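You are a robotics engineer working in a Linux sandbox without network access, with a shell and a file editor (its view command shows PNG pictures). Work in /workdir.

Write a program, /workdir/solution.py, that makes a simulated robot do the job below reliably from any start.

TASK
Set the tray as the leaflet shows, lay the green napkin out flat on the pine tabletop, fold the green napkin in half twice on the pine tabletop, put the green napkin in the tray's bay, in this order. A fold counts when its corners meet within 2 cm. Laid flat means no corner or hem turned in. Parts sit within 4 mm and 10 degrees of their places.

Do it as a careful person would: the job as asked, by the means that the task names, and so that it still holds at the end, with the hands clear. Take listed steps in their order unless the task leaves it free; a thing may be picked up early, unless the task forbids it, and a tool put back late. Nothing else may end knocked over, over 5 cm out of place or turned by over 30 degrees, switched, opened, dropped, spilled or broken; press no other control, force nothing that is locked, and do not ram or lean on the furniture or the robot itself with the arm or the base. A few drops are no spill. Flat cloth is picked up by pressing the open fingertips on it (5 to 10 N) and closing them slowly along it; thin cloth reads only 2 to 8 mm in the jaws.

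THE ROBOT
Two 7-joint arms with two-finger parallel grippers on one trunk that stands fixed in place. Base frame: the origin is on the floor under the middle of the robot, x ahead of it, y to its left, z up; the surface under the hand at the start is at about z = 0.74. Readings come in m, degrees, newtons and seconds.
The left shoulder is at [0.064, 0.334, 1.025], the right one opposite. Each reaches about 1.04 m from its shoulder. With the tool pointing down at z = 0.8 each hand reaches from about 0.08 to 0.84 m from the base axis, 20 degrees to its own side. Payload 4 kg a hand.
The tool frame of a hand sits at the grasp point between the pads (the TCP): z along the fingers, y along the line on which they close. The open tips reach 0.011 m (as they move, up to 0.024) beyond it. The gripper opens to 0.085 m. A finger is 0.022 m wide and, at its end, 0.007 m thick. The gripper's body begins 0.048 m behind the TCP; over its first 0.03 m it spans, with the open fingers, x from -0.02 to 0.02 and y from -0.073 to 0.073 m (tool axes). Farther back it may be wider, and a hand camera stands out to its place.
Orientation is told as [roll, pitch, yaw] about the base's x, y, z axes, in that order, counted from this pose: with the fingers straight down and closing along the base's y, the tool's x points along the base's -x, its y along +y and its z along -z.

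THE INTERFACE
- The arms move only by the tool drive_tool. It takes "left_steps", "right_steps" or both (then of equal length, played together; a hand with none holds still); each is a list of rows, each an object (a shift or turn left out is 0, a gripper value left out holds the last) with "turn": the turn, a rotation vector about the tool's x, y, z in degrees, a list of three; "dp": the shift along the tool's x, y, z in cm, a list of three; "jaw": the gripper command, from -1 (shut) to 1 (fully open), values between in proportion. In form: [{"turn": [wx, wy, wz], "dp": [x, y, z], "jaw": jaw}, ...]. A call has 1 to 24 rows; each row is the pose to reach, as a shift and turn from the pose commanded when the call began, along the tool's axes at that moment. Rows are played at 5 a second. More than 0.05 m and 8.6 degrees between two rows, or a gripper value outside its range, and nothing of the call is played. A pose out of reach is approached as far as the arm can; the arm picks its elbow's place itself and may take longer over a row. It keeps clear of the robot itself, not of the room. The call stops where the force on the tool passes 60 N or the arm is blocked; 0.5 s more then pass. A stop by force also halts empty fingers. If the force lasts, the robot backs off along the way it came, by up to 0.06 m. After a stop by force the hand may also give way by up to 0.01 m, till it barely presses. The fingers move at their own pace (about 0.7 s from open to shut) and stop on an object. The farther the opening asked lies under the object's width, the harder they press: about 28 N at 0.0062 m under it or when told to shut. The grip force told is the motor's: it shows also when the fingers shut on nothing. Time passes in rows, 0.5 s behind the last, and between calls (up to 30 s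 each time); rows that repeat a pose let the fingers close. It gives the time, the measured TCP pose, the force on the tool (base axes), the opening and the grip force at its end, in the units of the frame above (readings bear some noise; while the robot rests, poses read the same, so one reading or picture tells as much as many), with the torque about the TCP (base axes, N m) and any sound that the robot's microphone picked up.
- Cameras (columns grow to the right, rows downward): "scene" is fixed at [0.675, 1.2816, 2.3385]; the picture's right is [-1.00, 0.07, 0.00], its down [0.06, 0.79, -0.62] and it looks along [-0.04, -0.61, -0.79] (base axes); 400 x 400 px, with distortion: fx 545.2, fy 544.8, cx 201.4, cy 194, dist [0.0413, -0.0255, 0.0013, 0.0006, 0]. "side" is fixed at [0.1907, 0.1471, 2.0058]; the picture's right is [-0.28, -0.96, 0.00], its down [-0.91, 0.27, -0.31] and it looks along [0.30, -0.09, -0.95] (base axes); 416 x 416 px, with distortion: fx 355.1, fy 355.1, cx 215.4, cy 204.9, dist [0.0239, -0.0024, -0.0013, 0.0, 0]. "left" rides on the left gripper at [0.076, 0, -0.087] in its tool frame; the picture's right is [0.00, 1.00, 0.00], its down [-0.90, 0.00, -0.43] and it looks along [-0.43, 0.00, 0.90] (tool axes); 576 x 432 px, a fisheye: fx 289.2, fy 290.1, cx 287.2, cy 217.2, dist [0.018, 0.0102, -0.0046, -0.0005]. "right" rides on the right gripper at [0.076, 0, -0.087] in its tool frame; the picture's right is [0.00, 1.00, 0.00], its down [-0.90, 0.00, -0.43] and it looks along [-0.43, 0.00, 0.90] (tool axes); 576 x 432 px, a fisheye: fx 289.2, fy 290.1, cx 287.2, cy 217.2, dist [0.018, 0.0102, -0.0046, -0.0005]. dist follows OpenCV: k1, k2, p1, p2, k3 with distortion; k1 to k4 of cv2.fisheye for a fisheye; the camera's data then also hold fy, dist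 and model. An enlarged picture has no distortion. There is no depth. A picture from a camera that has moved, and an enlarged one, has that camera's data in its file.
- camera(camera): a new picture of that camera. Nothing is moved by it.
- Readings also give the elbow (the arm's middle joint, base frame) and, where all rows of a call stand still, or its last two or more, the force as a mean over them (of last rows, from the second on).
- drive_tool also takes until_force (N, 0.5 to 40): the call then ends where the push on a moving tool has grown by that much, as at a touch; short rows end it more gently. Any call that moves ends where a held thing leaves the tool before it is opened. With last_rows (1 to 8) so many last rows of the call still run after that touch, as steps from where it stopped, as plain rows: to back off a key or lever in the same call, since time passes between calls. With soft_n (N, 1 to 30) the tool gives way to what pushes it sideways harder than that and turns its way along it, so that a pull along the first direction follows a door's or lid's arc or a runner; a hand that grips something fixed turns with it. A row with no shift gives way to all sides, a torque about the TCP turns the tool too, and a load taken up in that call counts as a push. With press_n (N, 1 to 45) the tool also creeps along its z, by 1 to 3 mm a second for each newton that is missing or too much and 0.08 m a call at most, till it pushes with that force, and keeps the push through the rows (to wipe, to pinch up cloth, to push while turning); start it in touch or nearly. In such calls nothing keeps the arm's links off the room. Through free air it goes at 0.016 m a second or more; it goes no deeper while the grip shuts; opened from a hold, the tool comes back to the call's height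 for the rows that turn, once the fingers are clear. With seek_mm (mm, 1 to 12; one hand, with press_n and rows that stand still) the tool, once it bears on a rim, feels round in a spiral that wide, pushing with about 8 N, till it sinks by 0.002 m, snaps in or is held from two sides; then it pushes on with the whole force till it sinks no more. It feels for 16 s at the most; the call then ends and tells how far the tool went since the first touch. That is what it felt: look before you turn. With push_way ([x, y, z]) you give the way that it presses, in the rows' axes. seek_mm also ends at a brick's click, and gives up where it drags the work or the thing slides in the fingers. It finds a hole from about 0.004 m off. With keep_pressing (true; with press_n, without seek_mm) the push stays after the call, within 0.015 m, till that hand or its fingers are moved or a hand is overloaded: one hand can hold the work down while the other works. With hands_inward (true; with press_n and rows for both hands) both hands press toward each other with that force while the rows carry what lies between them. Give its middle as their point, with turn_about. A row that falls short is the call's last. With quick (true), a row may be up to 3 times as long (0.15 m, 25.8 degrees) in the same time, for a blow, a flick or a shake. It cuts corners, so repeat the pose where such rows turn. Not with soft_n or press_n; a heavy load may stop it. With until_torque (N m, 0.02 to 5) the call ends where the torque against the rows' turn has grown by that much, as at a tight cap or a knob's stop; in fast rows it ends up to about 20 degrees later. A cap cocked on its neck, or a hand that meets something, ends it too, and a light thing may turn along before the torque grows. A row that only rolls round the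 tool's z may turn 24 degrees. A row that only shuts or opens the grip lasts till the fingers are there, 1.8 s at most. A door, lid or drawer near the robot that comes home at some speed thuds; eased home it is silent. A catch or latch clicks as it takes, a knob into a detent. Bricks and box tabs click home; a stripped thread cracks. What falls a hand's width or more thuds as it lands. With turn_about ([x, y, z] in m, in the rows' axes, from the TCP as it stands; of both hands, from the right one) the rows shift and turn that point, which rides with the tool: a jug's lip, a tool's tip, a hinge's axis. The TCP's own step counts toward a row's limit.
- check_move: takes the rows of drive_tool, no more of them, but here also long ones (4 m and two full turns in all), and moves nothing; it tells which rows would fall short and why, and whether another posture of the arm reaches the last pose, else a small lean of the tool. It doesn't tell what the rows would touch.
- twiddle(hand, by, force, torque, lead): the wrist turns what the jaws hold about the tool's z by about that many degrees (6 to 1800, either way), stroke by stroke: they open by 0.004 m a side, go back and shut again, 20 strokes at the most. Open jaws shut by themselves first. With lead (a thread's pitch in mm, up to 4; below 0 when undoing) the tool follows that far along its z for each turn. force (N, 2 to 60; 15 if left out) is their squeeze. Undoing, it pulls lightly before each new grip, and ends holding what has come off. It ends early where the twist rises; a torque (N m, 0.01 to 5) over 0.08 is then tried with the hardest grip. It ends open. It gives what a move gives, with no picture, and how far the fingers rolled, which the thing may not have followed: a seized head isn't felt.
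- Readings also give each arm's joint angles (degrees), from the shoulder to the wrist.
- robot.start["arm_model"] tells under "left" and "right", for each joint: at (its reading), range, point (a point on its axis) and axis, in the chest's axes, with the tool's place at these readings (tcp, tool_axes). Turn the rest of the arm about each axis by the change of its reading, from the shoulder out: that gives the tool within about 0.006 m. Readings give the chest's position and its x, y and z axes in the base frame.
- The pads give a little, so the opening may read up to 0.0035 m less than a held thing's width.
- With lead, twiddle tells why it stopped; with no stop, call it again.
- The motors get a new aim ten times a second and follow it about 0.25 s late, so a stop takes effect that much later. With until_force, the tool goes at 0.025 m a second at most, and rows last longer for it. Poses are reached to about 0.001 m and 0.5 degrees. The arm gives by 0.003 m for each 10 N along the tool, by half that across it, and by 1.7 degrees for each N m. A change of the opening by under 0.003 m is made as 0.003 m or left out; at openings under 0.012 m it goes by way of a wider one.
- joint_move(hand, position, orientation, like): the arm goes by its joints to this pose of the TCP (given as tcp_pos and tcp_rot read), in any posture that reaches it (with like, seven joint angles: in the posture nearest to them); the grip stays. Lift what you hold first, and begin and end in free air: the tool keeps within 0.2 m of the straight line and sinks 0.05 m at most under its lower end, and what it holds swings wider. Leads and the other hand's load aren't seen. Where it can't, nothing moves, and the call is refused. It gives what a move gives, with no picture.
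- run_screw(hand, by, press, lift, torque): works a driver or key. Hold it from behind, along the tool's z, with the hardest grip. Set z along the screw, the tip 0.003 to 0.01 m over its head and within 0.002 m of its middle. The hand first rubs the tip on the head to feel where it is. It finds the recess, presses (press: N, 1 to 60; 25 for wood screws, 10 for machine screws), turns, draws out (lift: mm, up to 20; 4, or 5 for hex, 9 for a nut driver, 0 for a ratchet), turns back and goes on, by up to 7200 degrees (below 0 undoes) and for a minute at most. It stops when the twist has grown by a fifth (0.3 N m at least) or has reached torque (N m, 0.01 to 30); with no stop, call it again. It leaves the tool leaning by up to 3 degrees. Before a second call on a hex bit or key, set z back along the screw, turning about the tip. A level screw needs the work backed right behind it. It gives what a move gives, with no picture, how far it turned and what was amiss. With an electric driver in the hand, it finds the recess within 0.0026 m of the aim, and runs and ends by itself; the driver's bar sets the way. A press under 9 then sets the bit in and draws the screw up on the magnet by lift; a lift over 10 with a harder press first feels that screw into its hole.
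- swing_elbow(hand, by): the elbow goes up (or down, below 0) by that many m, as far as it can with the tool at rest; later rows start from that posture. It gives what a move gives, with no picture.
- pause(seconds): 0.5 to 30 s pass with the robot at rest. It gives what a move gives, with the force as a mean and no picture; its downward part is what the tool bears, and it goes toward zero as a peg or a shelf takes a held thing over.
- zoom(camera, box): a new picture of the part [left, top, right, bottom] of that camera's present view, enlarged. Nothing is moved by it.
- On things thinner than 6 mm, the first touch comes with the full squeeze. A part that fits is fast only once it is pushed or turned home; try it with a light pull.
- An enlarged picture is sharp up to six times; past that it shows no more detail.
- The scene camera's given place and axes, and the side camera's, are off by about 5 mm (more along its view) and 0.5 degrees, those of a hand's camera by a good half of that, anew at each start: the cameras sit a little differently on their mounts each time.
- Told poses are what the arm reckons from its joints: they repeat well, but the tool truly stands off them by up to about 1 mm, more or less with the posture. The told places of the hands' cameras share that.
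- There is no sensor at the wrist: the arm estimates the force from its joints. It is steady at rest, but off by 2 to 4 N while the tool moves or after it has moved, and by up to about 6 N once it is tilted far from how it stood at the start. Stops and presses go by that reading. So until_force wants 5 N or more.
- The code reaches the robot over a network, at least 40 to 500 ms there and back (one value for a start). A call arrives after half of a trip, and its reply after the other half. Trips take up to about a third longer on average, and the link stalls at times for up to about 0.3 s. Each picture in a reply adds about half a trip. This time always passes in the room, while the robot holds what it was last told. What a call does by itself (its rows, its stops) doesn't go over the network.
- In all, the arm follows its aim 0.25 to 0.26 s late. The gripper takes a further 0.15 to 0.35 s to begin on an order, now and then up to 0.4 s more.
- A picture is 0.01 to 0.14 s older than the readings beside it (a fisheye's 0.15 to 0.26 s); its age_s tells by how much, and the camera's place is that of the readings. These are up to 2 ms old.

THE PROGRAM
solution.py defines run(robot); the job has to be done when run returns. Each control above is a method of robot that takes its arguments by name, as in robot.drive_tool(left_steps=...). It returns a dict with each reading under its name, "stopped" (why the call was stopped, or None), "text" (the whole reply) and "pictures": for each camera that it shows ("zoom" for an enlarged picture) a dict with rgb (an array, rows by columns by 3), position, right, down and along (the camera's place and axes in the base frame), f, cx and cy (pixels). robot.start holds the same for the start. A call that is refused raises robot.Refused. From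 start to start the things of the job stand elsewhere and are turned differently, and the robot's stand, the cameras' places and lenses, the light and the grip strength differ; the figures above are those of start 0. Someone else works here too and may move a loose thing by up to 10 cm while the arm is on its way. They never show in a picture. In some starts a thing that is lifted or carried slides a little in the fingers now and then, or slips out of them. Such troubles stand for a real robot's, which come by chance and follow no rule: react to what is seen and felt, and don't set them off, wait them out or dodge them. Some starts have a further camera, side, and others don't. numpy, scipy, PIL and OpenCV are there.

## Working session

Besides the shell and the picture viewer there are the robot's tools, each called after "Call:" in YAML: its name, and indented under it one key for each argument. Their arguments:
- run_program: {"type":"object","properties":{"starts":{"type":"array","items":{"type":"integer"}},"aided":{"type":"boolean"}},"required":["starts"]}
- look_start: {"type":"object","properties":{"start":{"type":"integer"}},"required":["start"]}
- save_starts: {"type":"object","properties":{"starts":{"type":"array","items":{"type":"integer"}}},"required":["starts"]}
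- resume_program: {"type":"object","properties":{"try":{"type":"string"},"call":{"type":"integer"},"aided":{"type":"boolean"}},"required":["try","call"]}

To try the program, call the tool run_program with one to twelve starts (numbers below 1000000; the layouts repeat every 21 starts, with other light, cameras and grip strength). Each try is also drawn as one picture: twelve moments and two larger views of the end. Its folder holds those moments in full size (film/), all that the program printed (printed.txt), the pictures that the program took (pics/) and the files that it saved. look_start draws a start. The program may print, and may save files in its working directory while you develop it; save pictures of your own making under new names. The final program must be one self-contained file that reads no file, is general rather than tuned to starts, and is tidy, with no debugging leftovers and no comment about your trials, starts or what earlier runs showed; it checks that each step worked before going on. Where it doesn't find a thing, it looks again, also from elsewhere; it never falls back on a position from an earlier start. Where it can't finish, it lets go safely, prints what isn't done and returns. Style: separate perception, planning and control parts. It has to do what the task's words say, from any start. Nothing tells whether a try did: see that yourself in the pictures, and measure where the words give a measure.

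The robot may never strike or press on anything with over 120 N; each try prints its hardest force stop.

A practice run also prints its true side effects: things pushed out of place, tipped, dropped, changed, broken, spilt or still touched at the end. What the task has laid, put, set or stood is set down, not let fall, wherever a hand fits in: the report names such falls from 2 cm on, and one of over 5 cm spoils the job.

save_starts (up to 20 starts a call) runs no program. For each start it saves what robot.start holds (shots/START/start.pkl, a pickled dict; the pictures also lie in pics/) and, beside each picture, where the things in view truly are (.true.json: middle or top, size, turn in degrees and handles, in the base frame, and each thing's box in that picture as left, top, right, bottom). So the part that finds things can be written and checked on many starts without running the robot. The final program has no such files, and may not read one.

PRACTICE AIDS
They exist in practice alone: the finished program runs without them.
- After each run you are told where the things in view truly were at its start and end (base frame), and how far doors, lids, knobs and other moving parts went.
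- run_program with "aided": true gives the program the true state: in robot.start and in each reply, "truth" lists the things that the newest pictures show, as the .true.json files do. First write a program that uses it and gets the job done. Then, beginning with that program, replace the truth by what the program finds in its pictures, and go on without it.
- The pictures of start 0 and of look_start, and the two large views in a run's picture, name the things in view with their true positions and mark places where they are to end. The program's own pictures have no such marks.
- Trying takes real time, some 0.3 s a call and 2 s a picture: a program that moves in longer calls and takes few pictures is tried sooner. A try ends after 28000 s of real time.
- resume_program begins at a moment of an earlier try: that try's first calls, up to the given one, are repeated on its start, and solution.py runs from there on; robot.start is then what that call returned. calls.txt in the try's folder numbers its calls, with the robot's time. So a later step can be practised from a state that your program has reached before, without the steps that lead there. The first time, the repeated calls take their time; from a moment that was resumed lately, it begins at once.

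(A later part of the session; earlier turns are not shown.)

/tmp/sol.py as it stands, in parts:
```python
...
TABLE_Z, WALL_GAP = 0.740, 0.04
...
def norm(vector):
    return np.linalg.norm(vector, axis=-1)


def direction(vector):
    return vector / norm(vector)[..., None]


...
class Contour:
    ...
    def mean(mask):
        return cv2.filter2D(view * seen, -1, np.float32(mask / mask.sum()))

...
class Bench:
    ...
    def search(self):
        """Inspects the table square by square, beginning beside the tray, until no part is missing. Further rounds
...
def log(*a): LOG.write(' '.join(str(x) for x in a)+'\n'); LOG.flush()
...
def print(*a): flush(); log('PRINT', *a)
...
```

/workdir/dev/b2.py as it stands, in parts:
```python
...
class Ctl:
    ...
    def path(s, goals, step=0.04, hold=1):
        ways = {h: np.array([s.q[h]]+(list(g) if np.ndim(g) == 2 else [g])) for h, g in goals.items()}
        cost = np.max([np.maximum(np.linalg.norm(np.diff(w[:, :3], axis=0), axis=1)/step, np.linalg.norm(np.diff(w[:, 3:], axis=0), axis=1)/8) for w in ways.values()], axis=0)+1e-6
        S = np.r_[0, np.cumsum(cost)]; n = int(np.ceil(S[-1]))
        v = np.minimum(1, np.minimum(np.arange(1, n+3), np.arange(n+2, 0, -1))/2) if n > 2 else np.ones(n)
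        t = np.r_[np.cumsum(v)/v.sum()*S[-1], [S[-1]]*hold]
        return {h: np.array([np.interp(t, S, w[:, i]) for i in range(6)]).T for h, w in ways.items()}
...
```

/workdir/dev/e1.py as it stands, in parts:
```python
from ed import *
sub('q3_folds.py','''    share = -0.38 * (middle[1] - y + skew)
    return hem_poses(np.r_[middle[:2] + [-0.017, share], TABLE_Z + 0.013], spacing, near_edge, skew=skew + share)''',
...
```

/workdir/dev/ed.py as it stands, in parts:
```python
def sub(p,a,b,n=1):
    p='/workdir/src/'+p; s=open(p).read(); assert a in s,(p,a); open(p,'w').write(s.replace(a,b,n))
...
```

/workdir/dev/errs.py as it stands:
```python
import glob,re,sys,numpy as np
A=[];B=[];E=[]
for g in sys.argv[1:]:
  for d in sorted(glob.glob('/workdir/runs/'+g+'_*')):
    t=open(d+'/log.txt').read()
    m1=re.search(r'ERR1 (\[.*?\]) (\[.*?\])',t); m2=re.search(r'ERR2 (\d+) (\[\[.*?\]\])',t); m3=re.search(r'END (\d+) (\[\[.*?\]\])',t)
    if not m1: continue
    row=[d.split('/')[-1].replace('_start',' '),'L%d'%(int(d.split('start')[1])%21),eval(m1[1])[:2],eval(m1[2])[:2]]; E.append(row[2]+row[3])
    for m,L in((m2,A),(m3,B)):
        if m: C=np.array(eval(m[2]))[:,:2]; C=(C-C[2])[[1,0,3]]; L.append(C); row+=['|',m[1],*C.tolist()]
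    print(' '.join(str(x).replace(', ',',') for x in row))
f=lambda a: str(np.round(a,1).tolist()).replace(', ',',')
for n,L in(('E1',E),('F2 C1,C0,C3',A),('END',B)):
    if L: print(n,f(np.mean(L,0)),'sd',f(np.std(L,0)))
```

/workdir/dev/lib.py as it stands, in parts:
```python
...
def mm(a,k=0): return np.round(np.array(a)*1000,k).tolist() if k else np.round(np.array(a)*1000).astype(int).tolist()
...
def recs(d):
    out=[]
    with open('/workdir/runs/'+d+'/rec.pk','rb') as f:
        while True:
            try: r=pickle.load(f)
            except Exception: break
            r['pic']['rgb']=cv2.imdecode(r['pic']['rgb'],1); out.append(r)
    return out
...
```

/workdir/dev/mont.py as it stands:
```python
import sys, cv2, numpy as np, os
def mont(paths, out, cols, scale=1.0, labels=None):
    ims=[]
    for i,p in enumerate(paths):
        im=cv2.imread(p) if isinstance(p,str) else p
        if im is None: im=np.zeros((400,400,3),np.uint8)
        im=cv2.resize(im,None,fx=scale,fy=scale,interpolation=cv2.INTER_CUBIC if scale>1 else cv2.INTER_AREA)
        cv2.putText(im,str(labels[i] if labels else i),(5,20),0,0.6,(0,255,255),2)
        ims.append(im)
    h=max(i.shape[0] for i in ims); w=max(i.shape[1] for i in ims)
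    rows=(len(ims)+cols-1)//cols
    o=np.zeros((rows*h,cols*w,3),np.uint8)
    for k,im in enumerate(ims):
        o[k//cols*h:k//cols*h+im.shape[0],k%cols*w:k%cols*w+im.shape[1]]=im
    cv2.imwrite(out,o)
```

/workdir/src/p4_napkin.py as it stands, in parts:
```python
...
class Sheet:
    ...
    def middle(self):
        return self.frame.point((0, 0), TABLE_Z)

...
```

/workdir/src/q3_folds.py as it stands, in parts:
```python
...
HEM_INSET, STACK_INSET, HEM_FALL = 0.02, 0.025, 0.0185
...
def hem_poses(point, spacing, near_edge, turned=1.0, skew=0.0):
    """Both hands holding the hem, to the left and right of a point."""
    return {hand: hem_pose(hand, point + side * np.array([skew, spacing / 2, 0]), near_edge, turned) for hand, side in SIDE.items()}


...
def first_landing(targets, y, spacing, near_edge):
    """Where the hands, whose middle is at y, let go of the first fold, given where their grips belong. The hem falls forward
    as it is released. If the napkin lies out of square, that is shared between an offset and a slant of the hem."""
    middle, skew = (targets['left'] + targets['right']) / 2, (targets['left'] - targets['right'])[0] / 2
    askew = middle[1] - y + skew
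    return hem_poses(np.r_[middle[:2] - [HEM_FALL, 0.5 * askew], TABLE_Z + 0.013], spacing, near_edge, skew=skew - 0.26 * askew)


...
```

```bash
cd /workdir; for n in 046 049 050 056 059; do echo "== $n"; grep -h -A0 -E "return hem_poses\(np.r_|share =|HEM_FALL =|HEM_FALL = " runs/${n}_*/solution.py | sort -u | cut -c1-170; python dev/errs.py $n | tail -3; done; for d in runs/059_*; do echo ${d: -4} $(grep -ho 'FL dy.*cs [-0-9.]*' $d/log.txt) $(grep -ho 'ERR1 [^t]*' $d/log.txt) $(grep '^first' $d/log.txt | grep -o 'cnr[^|]*F ' ) $(grep '^first' $d/log.txt | grep -o 'cnr 2.*FL' ); done; cat dev/t102.py
```

```text
== 046
    return hem_poses(np.r_[middle[:2] + [-0.0145, 0.005], TABLE_Z + 0.013], spacing, near_edge, skew=skew + 0.0045)
    return hem_poses(np.r_[targets['right'][:2] + [-0.012, 0.002 + spacing / 2], TABLE_Z + 0.017], spacing, near_edge)
    share = np.linspace(0, 1, 4 + int(length / 0.012))[:, None]
    share = np.min(shares, axis=0) * (views > 1)
--
E1 [-3.2,0.6,5.2,-6.5] sd [4.3,3.3,2.4,3.3]
F2 C1,C0,C3 [[2.6,21.7],[0.7,-5.4],[5.2,2.4]] sd [[35.3,48.1],[16.0,5.7],[12.7,8.9]]
END [[7.4,-12.6],[-15.9,-12.6],[2.2,23.5]] sd [[52.0,60.8],[34.8,41.7],[35.5,52.3]]
== 049
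    return hem_poses(np.r_[middle[:2] + [-0.021, 0.005], TABLE_Z + 0.013], spacing, near_edge, skew=skew + 0.005)
    return hem_poses(np.r_[targets['left'][:2] + [-0.021, 0.003 - spacing / 2], TABLE_Z + 0.017], spacing, near_edge)
    share = np.linspace(0, 1, 4 + int(length / 0.012))[:, None]
    share = np.min(shares, axis=0) * (views > 1)
--
E1 [-4.7,0.6,6.1,-6.4] sd [4.0,1.6,3.0,0.9]
F2 C1,C0,C3 [[-6.8,-5.6],[-5.8,2.0],[-10.4,-7.2]] sd [[1.0,2.8],[10.7,3.0],[10.6,4.8]]
END [[9.5,-3.2],[3.0,-4.0],[8.3,-13.5]] sd [[3.8,1.6],[3.3,10.9],[2.2,14.6]]
== 050
    return hem_poses(np.r_[middle[:2] + [-0.021, 0.0045], TABLE_Z + 0.013], spacing, near_edge, skew=skew + 0.005)
    return hem_poses(np.r_[targets['left'][:2] + [-0.019, 0.0035 - spacing / 2], TABLE_Z + 0.017], spacing, near_edge)
    share = np.linspace(0, 1, 4 + int(length / 0.012))[:, None]
    share = np.min(shares, axis=0) * (views > 1)
--
E1 [-1.7,-0.9,5.0,-8.8] sd [3.6,3.3,4.6,4.8]
F2 C1,C0,C3 [[-9.8,-4.8],[-3.3,2.8],[-9.7,-3.5]] sd [[4.4,4.6],[2.2,2.4],[3.7,4.3]]
END [[8.6,-6.3],[2.9,-1.3],[7.5,-11.4]] sd [[6.6,4.7],[5.9,2.1],[6.1,4.7]]
== 056
    return hem_poses(np.r_[middle[:2] + [-0.016, share], TABLE_Z + 0.013], spacing, near_edge, skew=skew + share)
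    return hem_poses(np.r_[targets['left'][:2] + [-0.016, 0.006 - spacing / 2], TABLE_Z + 0.017], spacing, near_edge)
    share = -0.38 * (middle[1] - y + skew)
    share = np.linspace(0, 1, 4 + int(length / 0.012))[:, None]
    share = np.min(shares, axis=0) * (views > 1)
--
E1 [-5.0,0.8,2.1,-7.4] sd [2.6,4.0,5.0,2.9]
F2 C1,C0,C3 [[-8.4,-2.2],[1.5,4.8],[-3.1,-5.6]] sd [[2.6,5.2],[4.4,2.0],[5.3,2.7]]
END [[5.3,-5.2],[0.8,3.0],[8.1,-3.9]] sd [[3.3,1.9],[3.5,4.0],[2.0,5.0]]
== 059
    return hem_poses(np.r_[middle[:2] - [HEM_FALL, 0.5 * askew], TABLE_Z + 0.013], spacing, near_edge, skew=skew - 0.26 * askew)
    return hem_poses(np.r_[targets['left'][:2] + [-HEM_FALL, 0.0055 - spacing / 2], TABLE_Z + 0.017], spacing, near_edge)
    share = np.linspace(0, 1, 4 + int(length / 0.012))[:, None]
    share = np.min(shares, axis=0) * (views > 1)
--
HEM_INSET, STACK_INSET, HEM_FALL = 0.02, 0.025, 0.0185
E1 [0.7,-1.1,3.2,-8.0] sd [3.4,3.5,3.2,4.6]
F2 C1,C0,C3 [[-9.0,-2.5],[-2.8,1.0],[-9.2,-2.3]] sd [[3.9,3.0],[4.1,3.9],[4.8,3.8]]
END [[4.9,-8.0],[3.2,-1.6],[4.4,-12.2]] sd [[6.5,3.1],[6.4,4.3],[5.6,5.6]]
2352 FL dy 3.4 sk -9.0 cy 6.5 cs -7.4 ERR1 [4, -1, -1] [3, -9, -1] cnr -18 [-1,-1] cnr -10 [-1,2] F cnr 232 [1,0] cnr 243 [3,-2] FL
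2353 FL dy -8.1 sk -4.0 cy -1.9 cs -0.8 ERR1 [-2, -1, -1] [2, -4, -1] cnr -13 [1,3] cnr -11 [-2,2] F cnr 244 [-1,-2] cnr 250 [2,0] FL
2354 FL dy -3.1 sk -11.9 cy 4.5 cs -7.9 ERR1 [8, -7, 0] [7, -14, -2] cnr -11 [-1,3] cnr -7 [-3,2] F cnr 236 [-2,-1] cnr 256 [5,3] FL
2355 FL dy -3.6 sk -10.6 cy 4.1 cs -6.6 ERR1 [-6, 0, 0] [8, -5, -2] cnr -10 [-2,2] cnr -8 [-2,1] F cnr 234 [1,-5] cnr 253 [3,1] FL
2356 FL dy -10.9 sk -4.8 cy -2.8 cs -0.7 ERR1 [2, -4, 0] [-1, -12, -3] cnr -13 [0,3] cnr -13 [-1,2] F cnr 242 [0,0] cnr 251 [4,-2] FL
2358 FL dy -8.1 sk -1.4 cy -3.3 cs 1.1 ERR1 [1, -2, 0] [6, -4, -1] cnr -7 [2,3] cnr -8 [-2,2] F cnr 248 [0,1] cnr 252 [3,-1] FL
2359 FL dy -11.4 sk -1.4 cy -5.0 cs 1.9 ERR1 [-1, 4, -1] [1, -6, -3] cnr -14 [1,4] cnr -11 [2,1] F cnr 247 [0,0] cnr 247 [5,-1] FL
2360 FL dy -6.7 sk -6.6 cy 0.3 cs -3.0 ERR1 [2, -2, 0] [4, -6, -2] cnr -12 [1,5] cnr -8 [-1,2] F cnr 239 [0,-1] cnr 249 [4,-1] FL
2362 FL dy -4.7 sk -5.2 cy 0.5 cs -2.6 ERR1 [-3, 2, 0] [6, -7, -3] cnr -10 [2,3] cnr -9 [-2,0] F cnr 241 [-1,0] cnr 251 [4,2] FL
2364 FL dy -14.9 sk -5.5 cy -4.8 cs -0.2 ERR1 [3, -7, 0] [-2, -19, -3] cnr -9 [2,5] cnr -12 [-3,3] F cnr 241 [-3,0] cnr 256 [4,3] FL
2366 FL dy -3.8 sk -6.7 cy 1.6 cs -3.9 ERR1 [0, 1, -1] [5, -7, -1] cnr -11 [2,2] cnr -10 [-2,1] F cnr 241 [-1,-2] cnr 254 [5,0] FL
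2368 FL dy -4.5 sk -3.5 cy -0.4 cs -1.4 ERR1 [0, 4, -1] [-1, -3, -1] cnr -11 [2,5] cnr -13 [-2,4] F cnr 241 [-2,2] cnr 250 [5,2] FL
import glob,re,sys,numpy as np
from itertools import product
D={}
for g in sys.argv[1:]:
  for d in sorted(glob.glob('/workdir/runs/'+g+'_*')):
    t=open(d+'/log.txt').read()
    m1=re.search(r'ERR1 (\[.*?\]) (\[.*?\])',t); m2=re.search(r'ERR2 (\d+) (\[\[.*?\]\])',t); m3=re.search(r'END (\d+) (\[\[.*?\]\])',t)
    if not (m1 and m2) or int(m2[1])>40: continue
    F=np.array(eval(m2[2]),float)[:,:2]
    E=np.array(eval(m3[2]),float)[:,:2] if m3 else np.full((4,2),np.nan)
    E=np.c_[E[:,1],-E[:,0]]
    D.setdefault(g,[]).append((d[-4:],F,E))
def feats(F):
    u,l=F[0]-F[3],F[1]-F[2]
    top=np.array([max(F[0,0],F[3,0]),max(F[0,1],F[3,1])]); low=np.array([max(F[1,0],F[2,0]),max(F[1,1],F[2,1])])
    return np.r_[u,l,top-low]
def build(f):
    u,l,p=f[...,0:2],f[...,2:4],f[...,4:6]
    c2=-np.maximum(l,0); c1=c2+l; c3=p-np.maximum(u,0); c0=c3+u
    return np.stack([c0,c1,c2,c3],-2)
def spread(C): return np.linalg.norm(C[...,:,None,:]-C[...,None,:,:],axis=-1).max((-1,-2))
res=[];mv=[]
for g,L in D.items():
    f=np.array([feats(F) for _,F,_ in L]); print(g,'u',f.mean(0)[:2].round(1),'l',f.mean(0)[2:4].round(1),'p',f.mean(0)[4:].round(1),'sd',f.std(0).round(1))
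    m=np.array([(E-E.mean(0))-(F-F.mean(0)) for _,F,E in L]); print('   move',np.nanmean(m,0).round(1).tolist())
    res+=list((f-f.mean(0))*1.05); mv+=[x for x in m if np.isfinite(x).all() and abs(x).max()<12]
res=np.array(res); mv=np.array(mv); print(len(res),res.std(0).round(1)); print(np.corrcoef(res.T).round(2))
rng=np.random.default_rng(0); N=20000
r=res[rng.integers(len(res),size=N)]+rng.normal(0,1,(N,6)); m=mv[rng.integers(len(mv),size=N)]
base=np.mean([feats(F) for _,F,_ in D[sys.argv[-1]]],0)
out=[]
for dx,a,b,sh in product(range(-4,2),range(-5,2),range(-2,4),(-2,-1,0,1,2)):
    f=r+base+[sh,dx-sh,-sh,dx+sh,a,b]; C=build(f); s=np.maximum(spread(C),spread(C+m))
    out.append(((s>20).mean(),s.mean(),dx,a,b,sh))
out.sort()
for o in out[:8]: print(np.round(o,3))
print([np.round(o,3) for o in out if o[2:]==(0,0,0,0)])
print('flipped')
for base in ([-3.5,0,0,0,0,0],[-3.5,2,0,-2,0,0],[-2,2,-2,-2,0,0]):
    out=[]
    for dx,a,b in product(range(-3,4),range(-4,3),range(-2,4)):
        C=build(r+base+[0,dx,0,dx,a,b]); s=np.maximum(spread(C),spread(C+m)); out.append(((s>20).mean(),s.mean(),dx,a,b))
    print(base,np.round(min(out),3))
```

```bash
cd /workdir; cd dev; python t102.py 050 056 059; cat x6.py | head -60
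```

```text
050 u [6.4 6.3] l [-9.8 -4.8] p [-3.3  2.4] sd [4.4 4.5 4.4 4.6 2.2 2.7]
   move [[1.0, -2.3], [2.6, -0.4], [-1.0, 3.4], [-2.6, -0.6]]
056 u [ 4.6 10.3] l [-8.4 -2.2] p [1.9 3.6] sd [5.1 2.7 2.6 5.2 4.2 4.1]
   move [[1.0, -3.0], [1.9, 0.8], [-1.2, 2.5], [-1.7, -0.2]]
059 u [6.3 3.3] l [-9.  -2.5] p [-2.8  1.3] sd [4.2 4.7 3.9 3.  4.  3.5]
   move [[1.5, -2.1], [1.2, -0.2], [0.2, 2.2], [-2.9, 0.1]]
34 [4.8 4.2 3.8 4.6 3.8 3.7]
[[ 1.   -0.57 -0.53  0.4   0.32 -0.23]
 [-0.57  1.    0.48 -0.28  0.15  0.28]
 [-0.53  0.48  1.   -0.32  0.07  0.27]
 [ 0.4  -0.28 -0.32  1.    0.44 -0.55]
 [ 0.32  0.15  0.07  0.44  1.   -0.21]
 [-0.23  0.28  0.27 -0.55 -0.21  1.  ]]
[ 0.103 15.022  1.     1.     2.    -2.   ]
[ 0.105 15.185  1.     1.     3.    -2.   ]
[ 0.109 15.077  1.     1.     2.    -1.   ]
[ 0.11  14.993  1.     1.     1.    -2.   ]
[ 0.111 15.234  1.     1.     3.    -1.   ]
[ 0.112 15.096  0.     1.     1.    -2.   ]
[ 0.113 15.238  0.     1.     2.    -2.   ]
[ 0.117 15.047  1.     1.     1.    -1.   ]
[array([ 0.169, 15.656,  0.   ,  0.   ,  0.   ,  0.   ])]
flipped
[-3.5, 0, 0, 0, 0, 0] [ 0.03  12.319  2.     2.     3.   ]
[-3.5, 2, 0, -2, 0, 0] [ 0.047 12.473  2.     2.     3.   ]
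[-2, 2, -2, -2, 0, 0] [ 0.037 12.207  2.     1.     3.   ]

# ---- quarter turn experiment ----
ROLL = [0]
_ga = Spy.__getattr__
def _getattr(s, name):
    f = _ga(s, name)
    if name not in ('camera', 'zoom'): return f
    real = s.r
    class W:
        def __getattr__(w, n):
            def g(**kw):
                r = getattr(real, n)(**kw)
                for o in r.get('truth', []):
                    if o['name'] == 'green napkin' and 'own_corners' in o: o['own_corners'] = np.roll(np.array(o['own_corners']), ROLL[0], 0).tolist()
                return r
            return g
    def call(**kw):
        s.r = W()
        try: return f(**kw)
        finally: s.r = real
    return call
Spy.__getattr__ = _getattr
_lf = NapkinJob.lay_flat
def _lay(s):
    _lf(s)
    if ROLL[0]: return
    v = startno() % 4; way = 1 if v % 2 == 0 else -1
    now = s.sheet.frame; leaf = leaflet_solid(s.bench.leaflet); x = s.edge + 0.21
    y = next((y for y in np.arange(now.y, s.bench.tray.y + 0.52, 0.01) if leaf.beside(np.array([x, y, TABLE_Z])) > 0.26), s.bench.tray.y + 0.52)
    note('TURN v%d dy' % v, mm(y - now.y), mm(leaf.beside(np.array([x, y, TABLE_Z]))))
    spot = Frame(x, y, 0)
    way = 1
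    if y - now.y > 0.02: s.drag([now, spot], 0)
    else: spot = replace(now, yaw=0)
    for r in ((0.18, 0.14) if startno() % 2 else (0.13, 0.13)):
        c = spot.point((0, 0), 0)
        s.press_along([{'left': press_pose(c + r * unit(a), a, PAIR_GAP, 5 * unit(a)), 'right': press_pose(c - r * unit(a), a, PAIR_GAP, -25 * unit(a))} for a in np.linspace(45, 90, 4)], PAIR_GAP)
        s.arms.shift(HANDS, 0.05 * UP); C = peek(s, 'mid'); C is not None and note('M', mm(C - C.mean(0) * [1, 1, 0] - [0, 0, TABLE_Z]), SPY.things('green napkin')[0].get('top_z'))
    ROLL[0] = way
    s.survey(spot, OPEN); C = tnap(); C is not None and note('C', mm(C - C.mean(0) * [1, 1, 0] - [0, 0, TABLE_Z]))
    _lf(s)
NapkinJob.lay_flat = _lay
def taut_spacing(grips):
    return max(grips['left'][1] - grips['right'][1] - 0.004, OPEN[1] - 2 * HEM_INSET - 0.003)
```

```bash
cd /workdir/dev; cat > t114.py <<'EOF'
from lib import *
import re
def tn(r):
    o=[o for o in r['truth'] if o['name']=='green napkin']; return np.array(o[0]['own_corners']) if o else None
def shear(C):
    a=(C[3]-C[0]+C[2]-C[1])[:2]/2; b=(C[0]-C[1]+C[3]-C[2])[:2]/2
    return 1000*a@direction(b)
def sides(C): return [int(round(1000*norm(C[i]-C[(i+1)%4]))) for i in range(4)]
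rows=[]
for n in sys.argv[1:]:
  for d in sorted(glob.glob('/workdir/runs/%s_*'%n)):
    t=open(d+'/log.txt').read(); d=os.path.basename(d); R=recs(d)
    m=re.search(r'FL dy (\S+) sk (\S+)',t); e=re.search(r'ERR1 (\[.*?\]) (\[.*?\])',t)
    if not m or not e: continue
    I=float(m[1])+float(m[2]); ks=[i for i,r in enumerate(R) if r['tag']=='near'][0]
    S=[tn(r) for r in R[:ks] if r['tag']=='survey' and tn(r) is not None]; H=tn([r for r in R[:ks] if r['tag']=='hem'][-1]); N=tn(R[ks])
    far=N[3]-N[2]; 
    print(d[:3],d[-4:],'L%d'%(int(d[-4:])%21),'shear',[round(shear(C)) for C in S],'sides',sides(H),'far moved',mm((N-H)[[3,2],:2]),'I',round(I,1),eval(e[1])[:2],eval(e[2])[:2])
    rows.append((shear(H),I))
rows=np.array(rows); print(rows.mean(0),rows.std(0),np.corrcoef(rows.T)[0,1])
EOF
python t114.py 050 056 059 | sed 's/, /,/g'
```

```text
050 2228 L2 shear [-6,-6,-7,-6] sides [353,345,354,349] far moved [[-98,-5],[-94,-4]] I -14.9 [-1,-4] [6,-8]
050 2231 L5 shear [26,-7,-6] sides [353,347,353,346] far moved [[-95,-8],[-100,-8]] I -14.9 [-1,-1] [4,-13]
050 2238 L12 shear [-7,-6,-7,-6,-6] sides [354,347,353,350] far moved [[-90,-2],[-93,-3]] I -7.7 [1,2] [8,-6]
050 2242 L16 shear [5,5,-6,-7,-6,-7] sides [354,349,353,344] far moved [[-87,-3],[-93,-4]] I -11.6 [-4,6] [5,-3]
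050 2247 L0 shear [-6,-6,-6,-7] sides [353,349,354,350] far moved [[-93,-8],[-103,-8]] I -9.2 [1,-6] [-5,-14]
050 2248 L1 shear [13,13,-5,-7,-6] sides [354,348,350,347] far moved [[-95,-7],[-98,-8]] I -15.2 [-4,-3] [5,-8]
050 2250 L3 shear [1,-7,-6,-6] sides [352,348,353,345] far moved [[-96,3],[-89,3]] I -10.7 [1,-2] [4,-18]
050 2251 L4 shear [-7,-7,-6,-7] sides [354,349,353,348] far moved [[-93,-2],[-97,-3]] I -11.4 [0,0] [3,-6]
050 2255 L8 shear [-19,-8,-6,-7,-6] sides [351,347,348,347] far moved [[-99,-5],[-92,-7]] I -18.0 [-11,2] [15,-2]
050 2261 L14 shear [-6,-6,-7,-5,-6,-6] sides [352,346,353,348] far moved [[-96,0],[-92,-1]] I -9.1 [1,-3] [5,-10]
056 2292 L3 shear [1,-7,-7,-7] sides [352,347,354,348] far moved [[-93,2],[-95,2]] I -7.6 [-3,3] [4,-5]
056 2294 L5 shear [26,-5,-6,-6] sides [352,346,354,350] far moved [[-100,-2],[-90,-1]] I -15.2 [-3,-4] [2,-10]
056 2296 L7 shear [-7,5,5,4,4,5,5] sides [331,341,352,348] far moved [[-91,-12],[-93,-13]] I -11.9 [-4,5] [7,-13]
056 2298 L9 shear [-9,-6,-7,-7] sides [351,346,354,348] far moved [[-89,-2],[-89,-2]] I -14.1 [-1,3] [1,-6]
056 2299 L10 shear [-13,-6,-6,-6] sides [353,348,354,348] far moved [[-87,-4],[-89,-4]] I -12.1 [-3,3] [-3,-7]
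056 2300 L11 shear [-6,-6,-7,-6] sides [353,351,353,349] far moved [[-94,-3],[-93,-3]] I -13.0 [-6,6] [6,-3]
056 2301 L12 shear [-6,-7,-7,-6] sides [354,347,354,348] far moved [[-95,-1],[-92,-1]] I -12.9 [-10,2] [-12,-10]
056 2302 L13 shear [-14,-6,-6] sides [353,347,352,348] far moved [[-109,4],[-92,3]] I -11.2 [-9,-3] [2,-7]
056 2304 L15 shear [-7,-6,-6,-6] sides [351,348,354,348] far moved [[-97,-4],[-92,-3]] I -15.1 [-3,-5] [5,-8]
056 2305 L16 shear [5,5,-6,-7,-7] sides [353,347,353,349] far moved [[-97,-2],[-92,-2]] I -13.2 [-7,4] [7,-4]
056 2306 L17 shear [5,-5,-5,-4] sides [353,346,353,347] far moved [[-96,-6],[-95,-6]] I -12.0 [-7,1] [4,-5]
056 2307 L18 shear [-6,-8,-5,-5,-6] sides [352,347,354,348] far moved [[-104,-1],[-93,0]] I -15.8 [-4,-6] [2,-11]
059 2352 L0 shear [-6,-7,-7,-6,-6] sides [352,349,354,348] far moved [[-100,3],[-100,4]] I -5.6 [4,-1] [3,-9]
059 2353 L1 shear [13,13,-7,-7,-7,-7] sides [354,349,351,348] far moved [[-90,-3],[-91,-2]] I -12.1 [-2,-1] [2,-4]
059 2354 L2 shear [-6,-5,-6,-6] sides [353,349,353,348] far moved [[-100,-2],[-93,-2]] I -15.0 [8,-7] [7,-14]
059 2355 L3 shear [1,-8,-6] sides [352,346,353,349] far moved [[-107,3],[-91,3]] I -14.2 [-6,0] [8,-5]
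059 2356 L4 shear [-7,-6,-6] sides [353,348,354,345] far moved [[-91,-5],[-89,-4]] I -15.7 [2,-4] [-1,-12]
059 2358 L6 shear [-22,-4,-5,-6,-5] sides [353,347,352,348] far moved [[-90,-4],[-93,-4]] I -9.5 [1,-2] [6,-4]
059 2359 L7 shear [-7,0,0,0,-1,0] sides [335,344,353,349] far moved [[-87,-7],[-89,-8]] I -12.8 [-1,4] [1,-6]
059 2360 L8 shear [-19,-7,-6] sides [353,349,348,348] far moved [[-96,-1],[-97,-3]] I -13.3 [2,-2] [4,-6]
059 2362 L10 shear [-12,-7,-7] sides [353,350,353,345] far moved [[-91,-5],[-96,-5]] I -9.9 [-3,2] [6,-7]
059 2364 L12 shear [-7,-6,-7,-6] sides [353,349,354,349] far moved [[-94,-7],[-88,-6]] I -20.4 [3,-7] [-2,-19]
059 2366 L14 shear [-6,-6,-7,-8,-7] sides [353,347,354,347] far moved [[-92,1],[-90,2]] I -10.5 [0,1] [5,-7]
059 2368 L16 shear [5,5,-7,-5,-7,-6] sides [354,350,353,346] far moved [[-91,2],[-94,1]] I -8.0 [0,4] [-1,-3]
[ -5.8981 -12.4647] [2.2306 3.0914] 0.002002311470991704
```

```bash
cd /workdir/dev; cat > e3.py <<'EOF'
from ed import *
sub('q3_folds.py','''as it is released. If the napkin lies out of square, that is shared between an offset and a slant of the hem."""''',
'''as it is released. The cloth is a little out of square, which is shared between an offset and a slant of the hem."""''')
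sub('q3_folds.py','''    askew = middle[1] - y + skew
    return hem_poses(np.r_[middle[:2] - [HEM_FALL, 0.5 * askew], TABLE_Z + 0.013], spacing, near_edge, skew=skew - 0.26 * askew)''',
'''    shear = (CLOTH_SHEAR + y - middle[1] - skew) / 2
    return hem_poses(np.r_[middle[:2] + [-HEM_FALL, 0.42 * shear], TABLE_Z + 0.013], spacing, near_edge, skew=skew + 0.34 * shear)''')
sub('q3_folds.py',"[-HEM_FALL, 0.0055 - spacing / 2]","[-HEM_FALL, 0.006 - spacing / 2]")
sub('q3_folds.py',"HEM_INSET, STACK_INSET, HEM_FALL = 0.02, 0.025, 0.0185\n","HEM_INSET, STACK_INSET = 0.02, 0.025\nHEM_FALL, CLOTH_SHEAR = 0.018, 0.0125\n")
EOF
python e3.py; cat ../src/r3_tray.py
```

```text
NEAR_NUDGES = np.array([(0, 0), (7, 0), (-7, 0), (0, 10), (0, -10), (14, 0), (-14, 0)]) * 1e-4
FAR_NUDGES = np.array([(0, 0), *product((0, 7, -7, 14, -14), (15, -15)), (21, 0), (-21, 0)]) * 1e-4


class TrayJob:
    """Sets the parts into the tray with the right hand, in the leaflet's order."""

    def __init__(self, bench):
        self.bench, self.arms = bench, bench.arms
        self.place = self.grasp = self.held = self.goal_yaw = self.doubted = None

    def run(self):
        for self.place in LEAFLET_STEPS:
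            setbacks = 0
            for _ in range(10):
                try:
                    if self.fill():
                        break
                except Trouble:
                    setbacks += 1
                    if setbacks > 2:
                        raise
                    if self.recover():
                        break
            else:
                raise Trouble(f'the {self.place.kind.name} could not be set')
            self.bench.filled.append(self.place)
            self.bench.stray = None

    def fill(self):
        """One attempt to fetch a part and seat it; tells whether it sits."""
        self.held = None
        part, tray = self.sight(self.place.kind), self.bench.tray
        self.grasp = None if part.toppled else plan_grasp(part, self.place.part(tray), self.bench.solids(but=part))
        if self.grasp is None:
            return self.stand_up(part) if part.toppled and part.kind is not CARD else self.fetch(part)
        self.goal_yaw = part.yaw + self.grasp.turn - tray.yaw
        seen = self.confirm(part)
        if seen is None:
            self.arms.shift(['right'], 0.04 * UP)
            return False
        if not (self.pick(self.renew(part, seen)) and self.carry() and self.seat()):
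            return self.set_aside()
        self.withdraw(self.grasp.loose_gap)
        return self.verify()

    def confirm(self, part):
        """The part as it shows from just over it, or None if it seems to have been moved. That view may be poor, so a part
        that was doubted and has been sighted again in the same place is taken to be there."""
        seen = fit_standing(self.approach(part), part, 0.005)
        if seen.support > 0.55 and norm(seen.foot - part.foot) < 0.005 and abs(wrap(seen.yaw - part.yaw)) < 5:
            return seen
        doubted, self.doubted = self.doubted, part
        return part if doubted and norm(doubted.foot - part.foot) < 0.003 else None

    def stand_up(self, part):
        """Stands a toppled part up in the bay, taking it from the side on which a close look shows its top. One that rests
        on its top is taken as if it lay level, and so needs two goes."""
        for lie in ways_to_lie(part):
            level = laid(lie, lie.yaw, min(lie.tilt, 95))
            self.grasp = plan_righting(level, self.bench.tray, self.bench.solids(but=part))
            if self.grasp is None:
                continue
            if top_signs(self.approach(level), lie) > 1 or lie.tilt > 115:
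                self.pick(self.renew(part, laid(level, self.grasp.heading, level.tilt)))
                return self.set_aside()
            self.arms.shift(['right'], 0.04 * UP)
        return self.fetch(part)

    def fetch(self, part):
        """Takes a part into the bay as it stands or lies, since the hand has more room there."""
        self.grasp = None if part.kind is CARD else plan_fetch(part, self.bench.solids(but=part))
        if self.grasp is None:
            raise Trouble(f'the hand has no way to take the {part.kind.name}')
        self.approach(part)
        self.pick(part)
        return self.set_aside(part.toppled)

    def set_aside(self, lying=False):
        """Takes what is held to the bay, where it can be taken afresh; then goes on as recover does."""
        if self.held and self.holds():
            goal, _ = plan_stand(self.held, self.arms.pose('right'), self.grasp.loose_gap, self.bench.tray, self.bench.solids(), lying)
            if goal is not None:
                self.transport(shifted(goal, HEADROOM * UP))
        return self.recover()

    def recover(self):
        """Sets down what is still between the fingers and looks for a part that has left them; tells whether it is in its seat."""
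        arms, bench = self.arms, self.bench
        spot = np.r_[arms.pose('right')[:2], TABLE_Z]
        if self.held and arms.grips('right') and arms.gap('right') > 0.0003:
            arms.shift(['right'], min(0, TABLE_Z - self.carried().foot[2]) * UP, step=0.005, until_force=6)
        self.withdraw(min(arms.gap('right') + 0.006, FULL_GAP) if arms.gap('right') > 0.0003 else 0.0)
        if not self.held:
            return False
        bench.stray = self.place.kind
        if self.verify():
            return True
        bench.inspect(spot, 0.135, 0.37)
        return False

    def sight(self, kind):
        """A loose part of a kind, as a close look from above shows it: one that has strayed onto the tray or toppled, else the nearest."""
        bench = self.bench
        for heading in (0, 0, -45, 45):
            bench.search()
            if not any(part.kind is kind for part in bench.loose):
                raise Trouble(f'no {kind.name} was found')
            guess = min((part for part in bench.loose if part.kind is kind), key=lambda part: (part.foot[2] < BAY_Z, part.foot[0]))
            found = [part for part in bench.inspect(np.r_[guess.middle[:2], guess.foot[2]], 0.075, 0.20, heading) if part.kind is kind]
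            part = next((part for part in found if not apart(part, [guess])), None)
            if part and kind.grooves and not part.toppled:
                picture = self.arms.zoom('right', square(part.foot, 0.04, 0.04))
                fitted = fit_standing(picture, part, 0.003)
                return self.renew(part, replace(fitted, axes=yaw_axes(pumpkin_turn(picture, fitted))))
            if part:
                return part
            bench.loose = [part for part in bench.loose if part is not guess]
            bench.inspect(guess.foot, 0.135, 0.37)
        raise Trouble(f'the {kind.name} did not show in a close look')

    def renew(self, old, new):
        self.bench.loose[self.bench.loose.index(old)] = new
        return new

    def approach(self, part):
        """Brings the open hand over a part; returns a picture of it from there."""
        over = shifted(self.grasp.pose(part), (part.kind.height - part.kind.grip + 0.035) * UP)
        self.bench.travel('right', shifted(over, 0.04 * UP), FULL_GAP)
        self.bench.mind_elbow('right')
        self.arms.move({'right': over}, hold=1)
        return self.arms.zoom('right', square(part.middle - 0.03 * UP, 0.04, 0.07))

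    def pick(self, part):
        """Takes hold of a part; tells whether the fingers shut on it."""
        arms, q = self.arms, self.grasp.pose(part)
        arms.wait(['right'], 2, self.grasp.open_gap)
        arms.move({'right': [shifted(q, 0.8 * (arms.pose('right') - q)[2] * UP), q]}, step=0.005, hold=1, until_force=10)
        if not arms.stopped():
            arms.shut(['right'])
        if not self.holds():
            return False
        self.bench.loose.remove(part)
        self.held = in_hand(part, arms.pose('right'))
        self.held.foot[1] = 0
        return True

    def holds(self):
        arms, gap = self.arms, self.arms.gap('right')
        return arms.grips('right') and gap > 0.0003 and abs(gap - self.grasp.width) < self.grasp.leeway and not arms.lost()

    def carried(self):
        return in_room(self.held, self.arms.pose('right'))

    def over_seat(self, height, nudge=(0, 0)):
        """The pose that has the held part's foot at a height over its seat."""
        goal = self.place.part(self.bench.tray, self.goal_yaw)
        return pose_for(self.held, replace(goal, foot=np.r_[goal.foot[:2] + nudge, height]), self.grasp.heading + self.grasp.turn)

    def transport(self, goal):
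        """Takes the held part to a pose by a low way, for as long as it is held."""
        arms, bench = self.arms, self.bench
        way = low_route(arms.pose('right'), goal, hand_points(self.grasp.width), self.held, bench.solids(), (bench.near_edge, bench.right_edge))
        arms.move({'right': way[0]}, step=0.01)
        for stage in np.array_split(way[1:], min(bench.stages('right', goal), len(way) - 1)):
            if self.holds():
                arms.move({'right': stage}, step=0.02, hold=1)
            if self.holds():
                bench.mind_elbow('right')

    def carry(self):
        """Brings the held part over its seat and takes aim; tells whether it is still held."""
        for _ in range(2):
            self.transport(self.over_seat(self.place.rim + HEADROOM))
            if not self.holds() or self.aim(0.002):
                return self.holds()
            self.arms.shift(['right'], 0.08 * UP)
            self.bench.locate_tray()
        raise Trouble('the tray does not show under the hand')

    def aim(self, leeway):
        """Measures the tray and the held part in one picture, so that the camera's errors cancel; tells whether the tray showed."""
        part = self.carried()
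        picture = self.arms.zoom('right', square(part.foot, 0.06, part.kind.height))
        seen = fit_held(picture, part)
        if seen.support > 0.55 and norm((seen.foot - part.foot)[:2]) < leeway:
            self.held = in_hand(seen, self.arms.pose('right'))
        return self.bench.check_tray(picture, self.place.spot)

    def seat(self):
        """Lowers the held part into its seat; tells whether it stands there, still held.

        A part that bears too early is on the rim or has slid down in the fingers. Setting it on the rim on purpose
        tells its true height, and a picture taken there tells how far it is from its seat.
        """
        seated = self.touch(0, (0, 0))
        for rise, nudges in ((self.place.rim - self.place.floor, NEAR_NUDGES), (0, FAR_NUDGES)):
            seated = seated or self.touch(rise + 0.004, (-0.005, 0)) or self.feel(nudges)
        return seated and self.holds()

    def feel(self, nudges):
        """Takes aim with the held part on the rim, and tries the spots round that; tells whether it got past the rim."""
        self.held = in_hand(replace(self.carried(), foot=np.r_[self.carried().foot[:2], self.place.rim]), self.arms.pose('right'))
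        self.aim(0.004)
        return any(self.touch(0.004, nudge) for nudge in nudges)

    def touch(self, rise, nudge):
        """Raises the held part, moves it over its seat and lowers it until it bears; tells whether it got past the rim."""
        arms = self.arms
        height = self.carried().foot[2] + rise
        arms.move({'right': [shifted(arms.pose('right'), rise * UP), self.over_seat(height, nudge)]}, step=0.012, hold=1)
        if self.holds():
            arms.move({'right': self.over_seat(self.place.floor - 0.008, nudge)}, step=0.005, until_force=6)
        return not self.holds() or self.carried().foot[2] < self.place.rim - 0.003

    def withdraw(self, gap):
        """Opens the fingers and raises them over the parts."""
        self.arms.wait(['right'], 3, gap)
        q = self.arms.pose('right')
        self.arms.move({'right': [shifted(q, 0.02 * UP), shifted(q, max(0.03, TABLE_Z + 0.14 - q[2]) * UP)]}, gap, step=0.025)

    def verify(self):
        """Looks at the seat from above; a part that is there but does not sit right counts as loose again."""
        place = self.place
        points = square(place.part(self.bench.tray).foot, 0.05, place.kind.height)
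        self.bench.view('right', points, 0.18)
        picture = self.arms.zoom('right', points)
        self.bench.check_tray(picture, place.spot)
        part, sits = fit_seated(picture, place, self.bench.tray)
        self.bench.loose = [other for other in self.bench.loose if apart(other, [part])]
        if not sits:
            self.bench.stray = place.kind
            self.bench.loose += [part] * bool(part.support > 0.5)
        return sits
```

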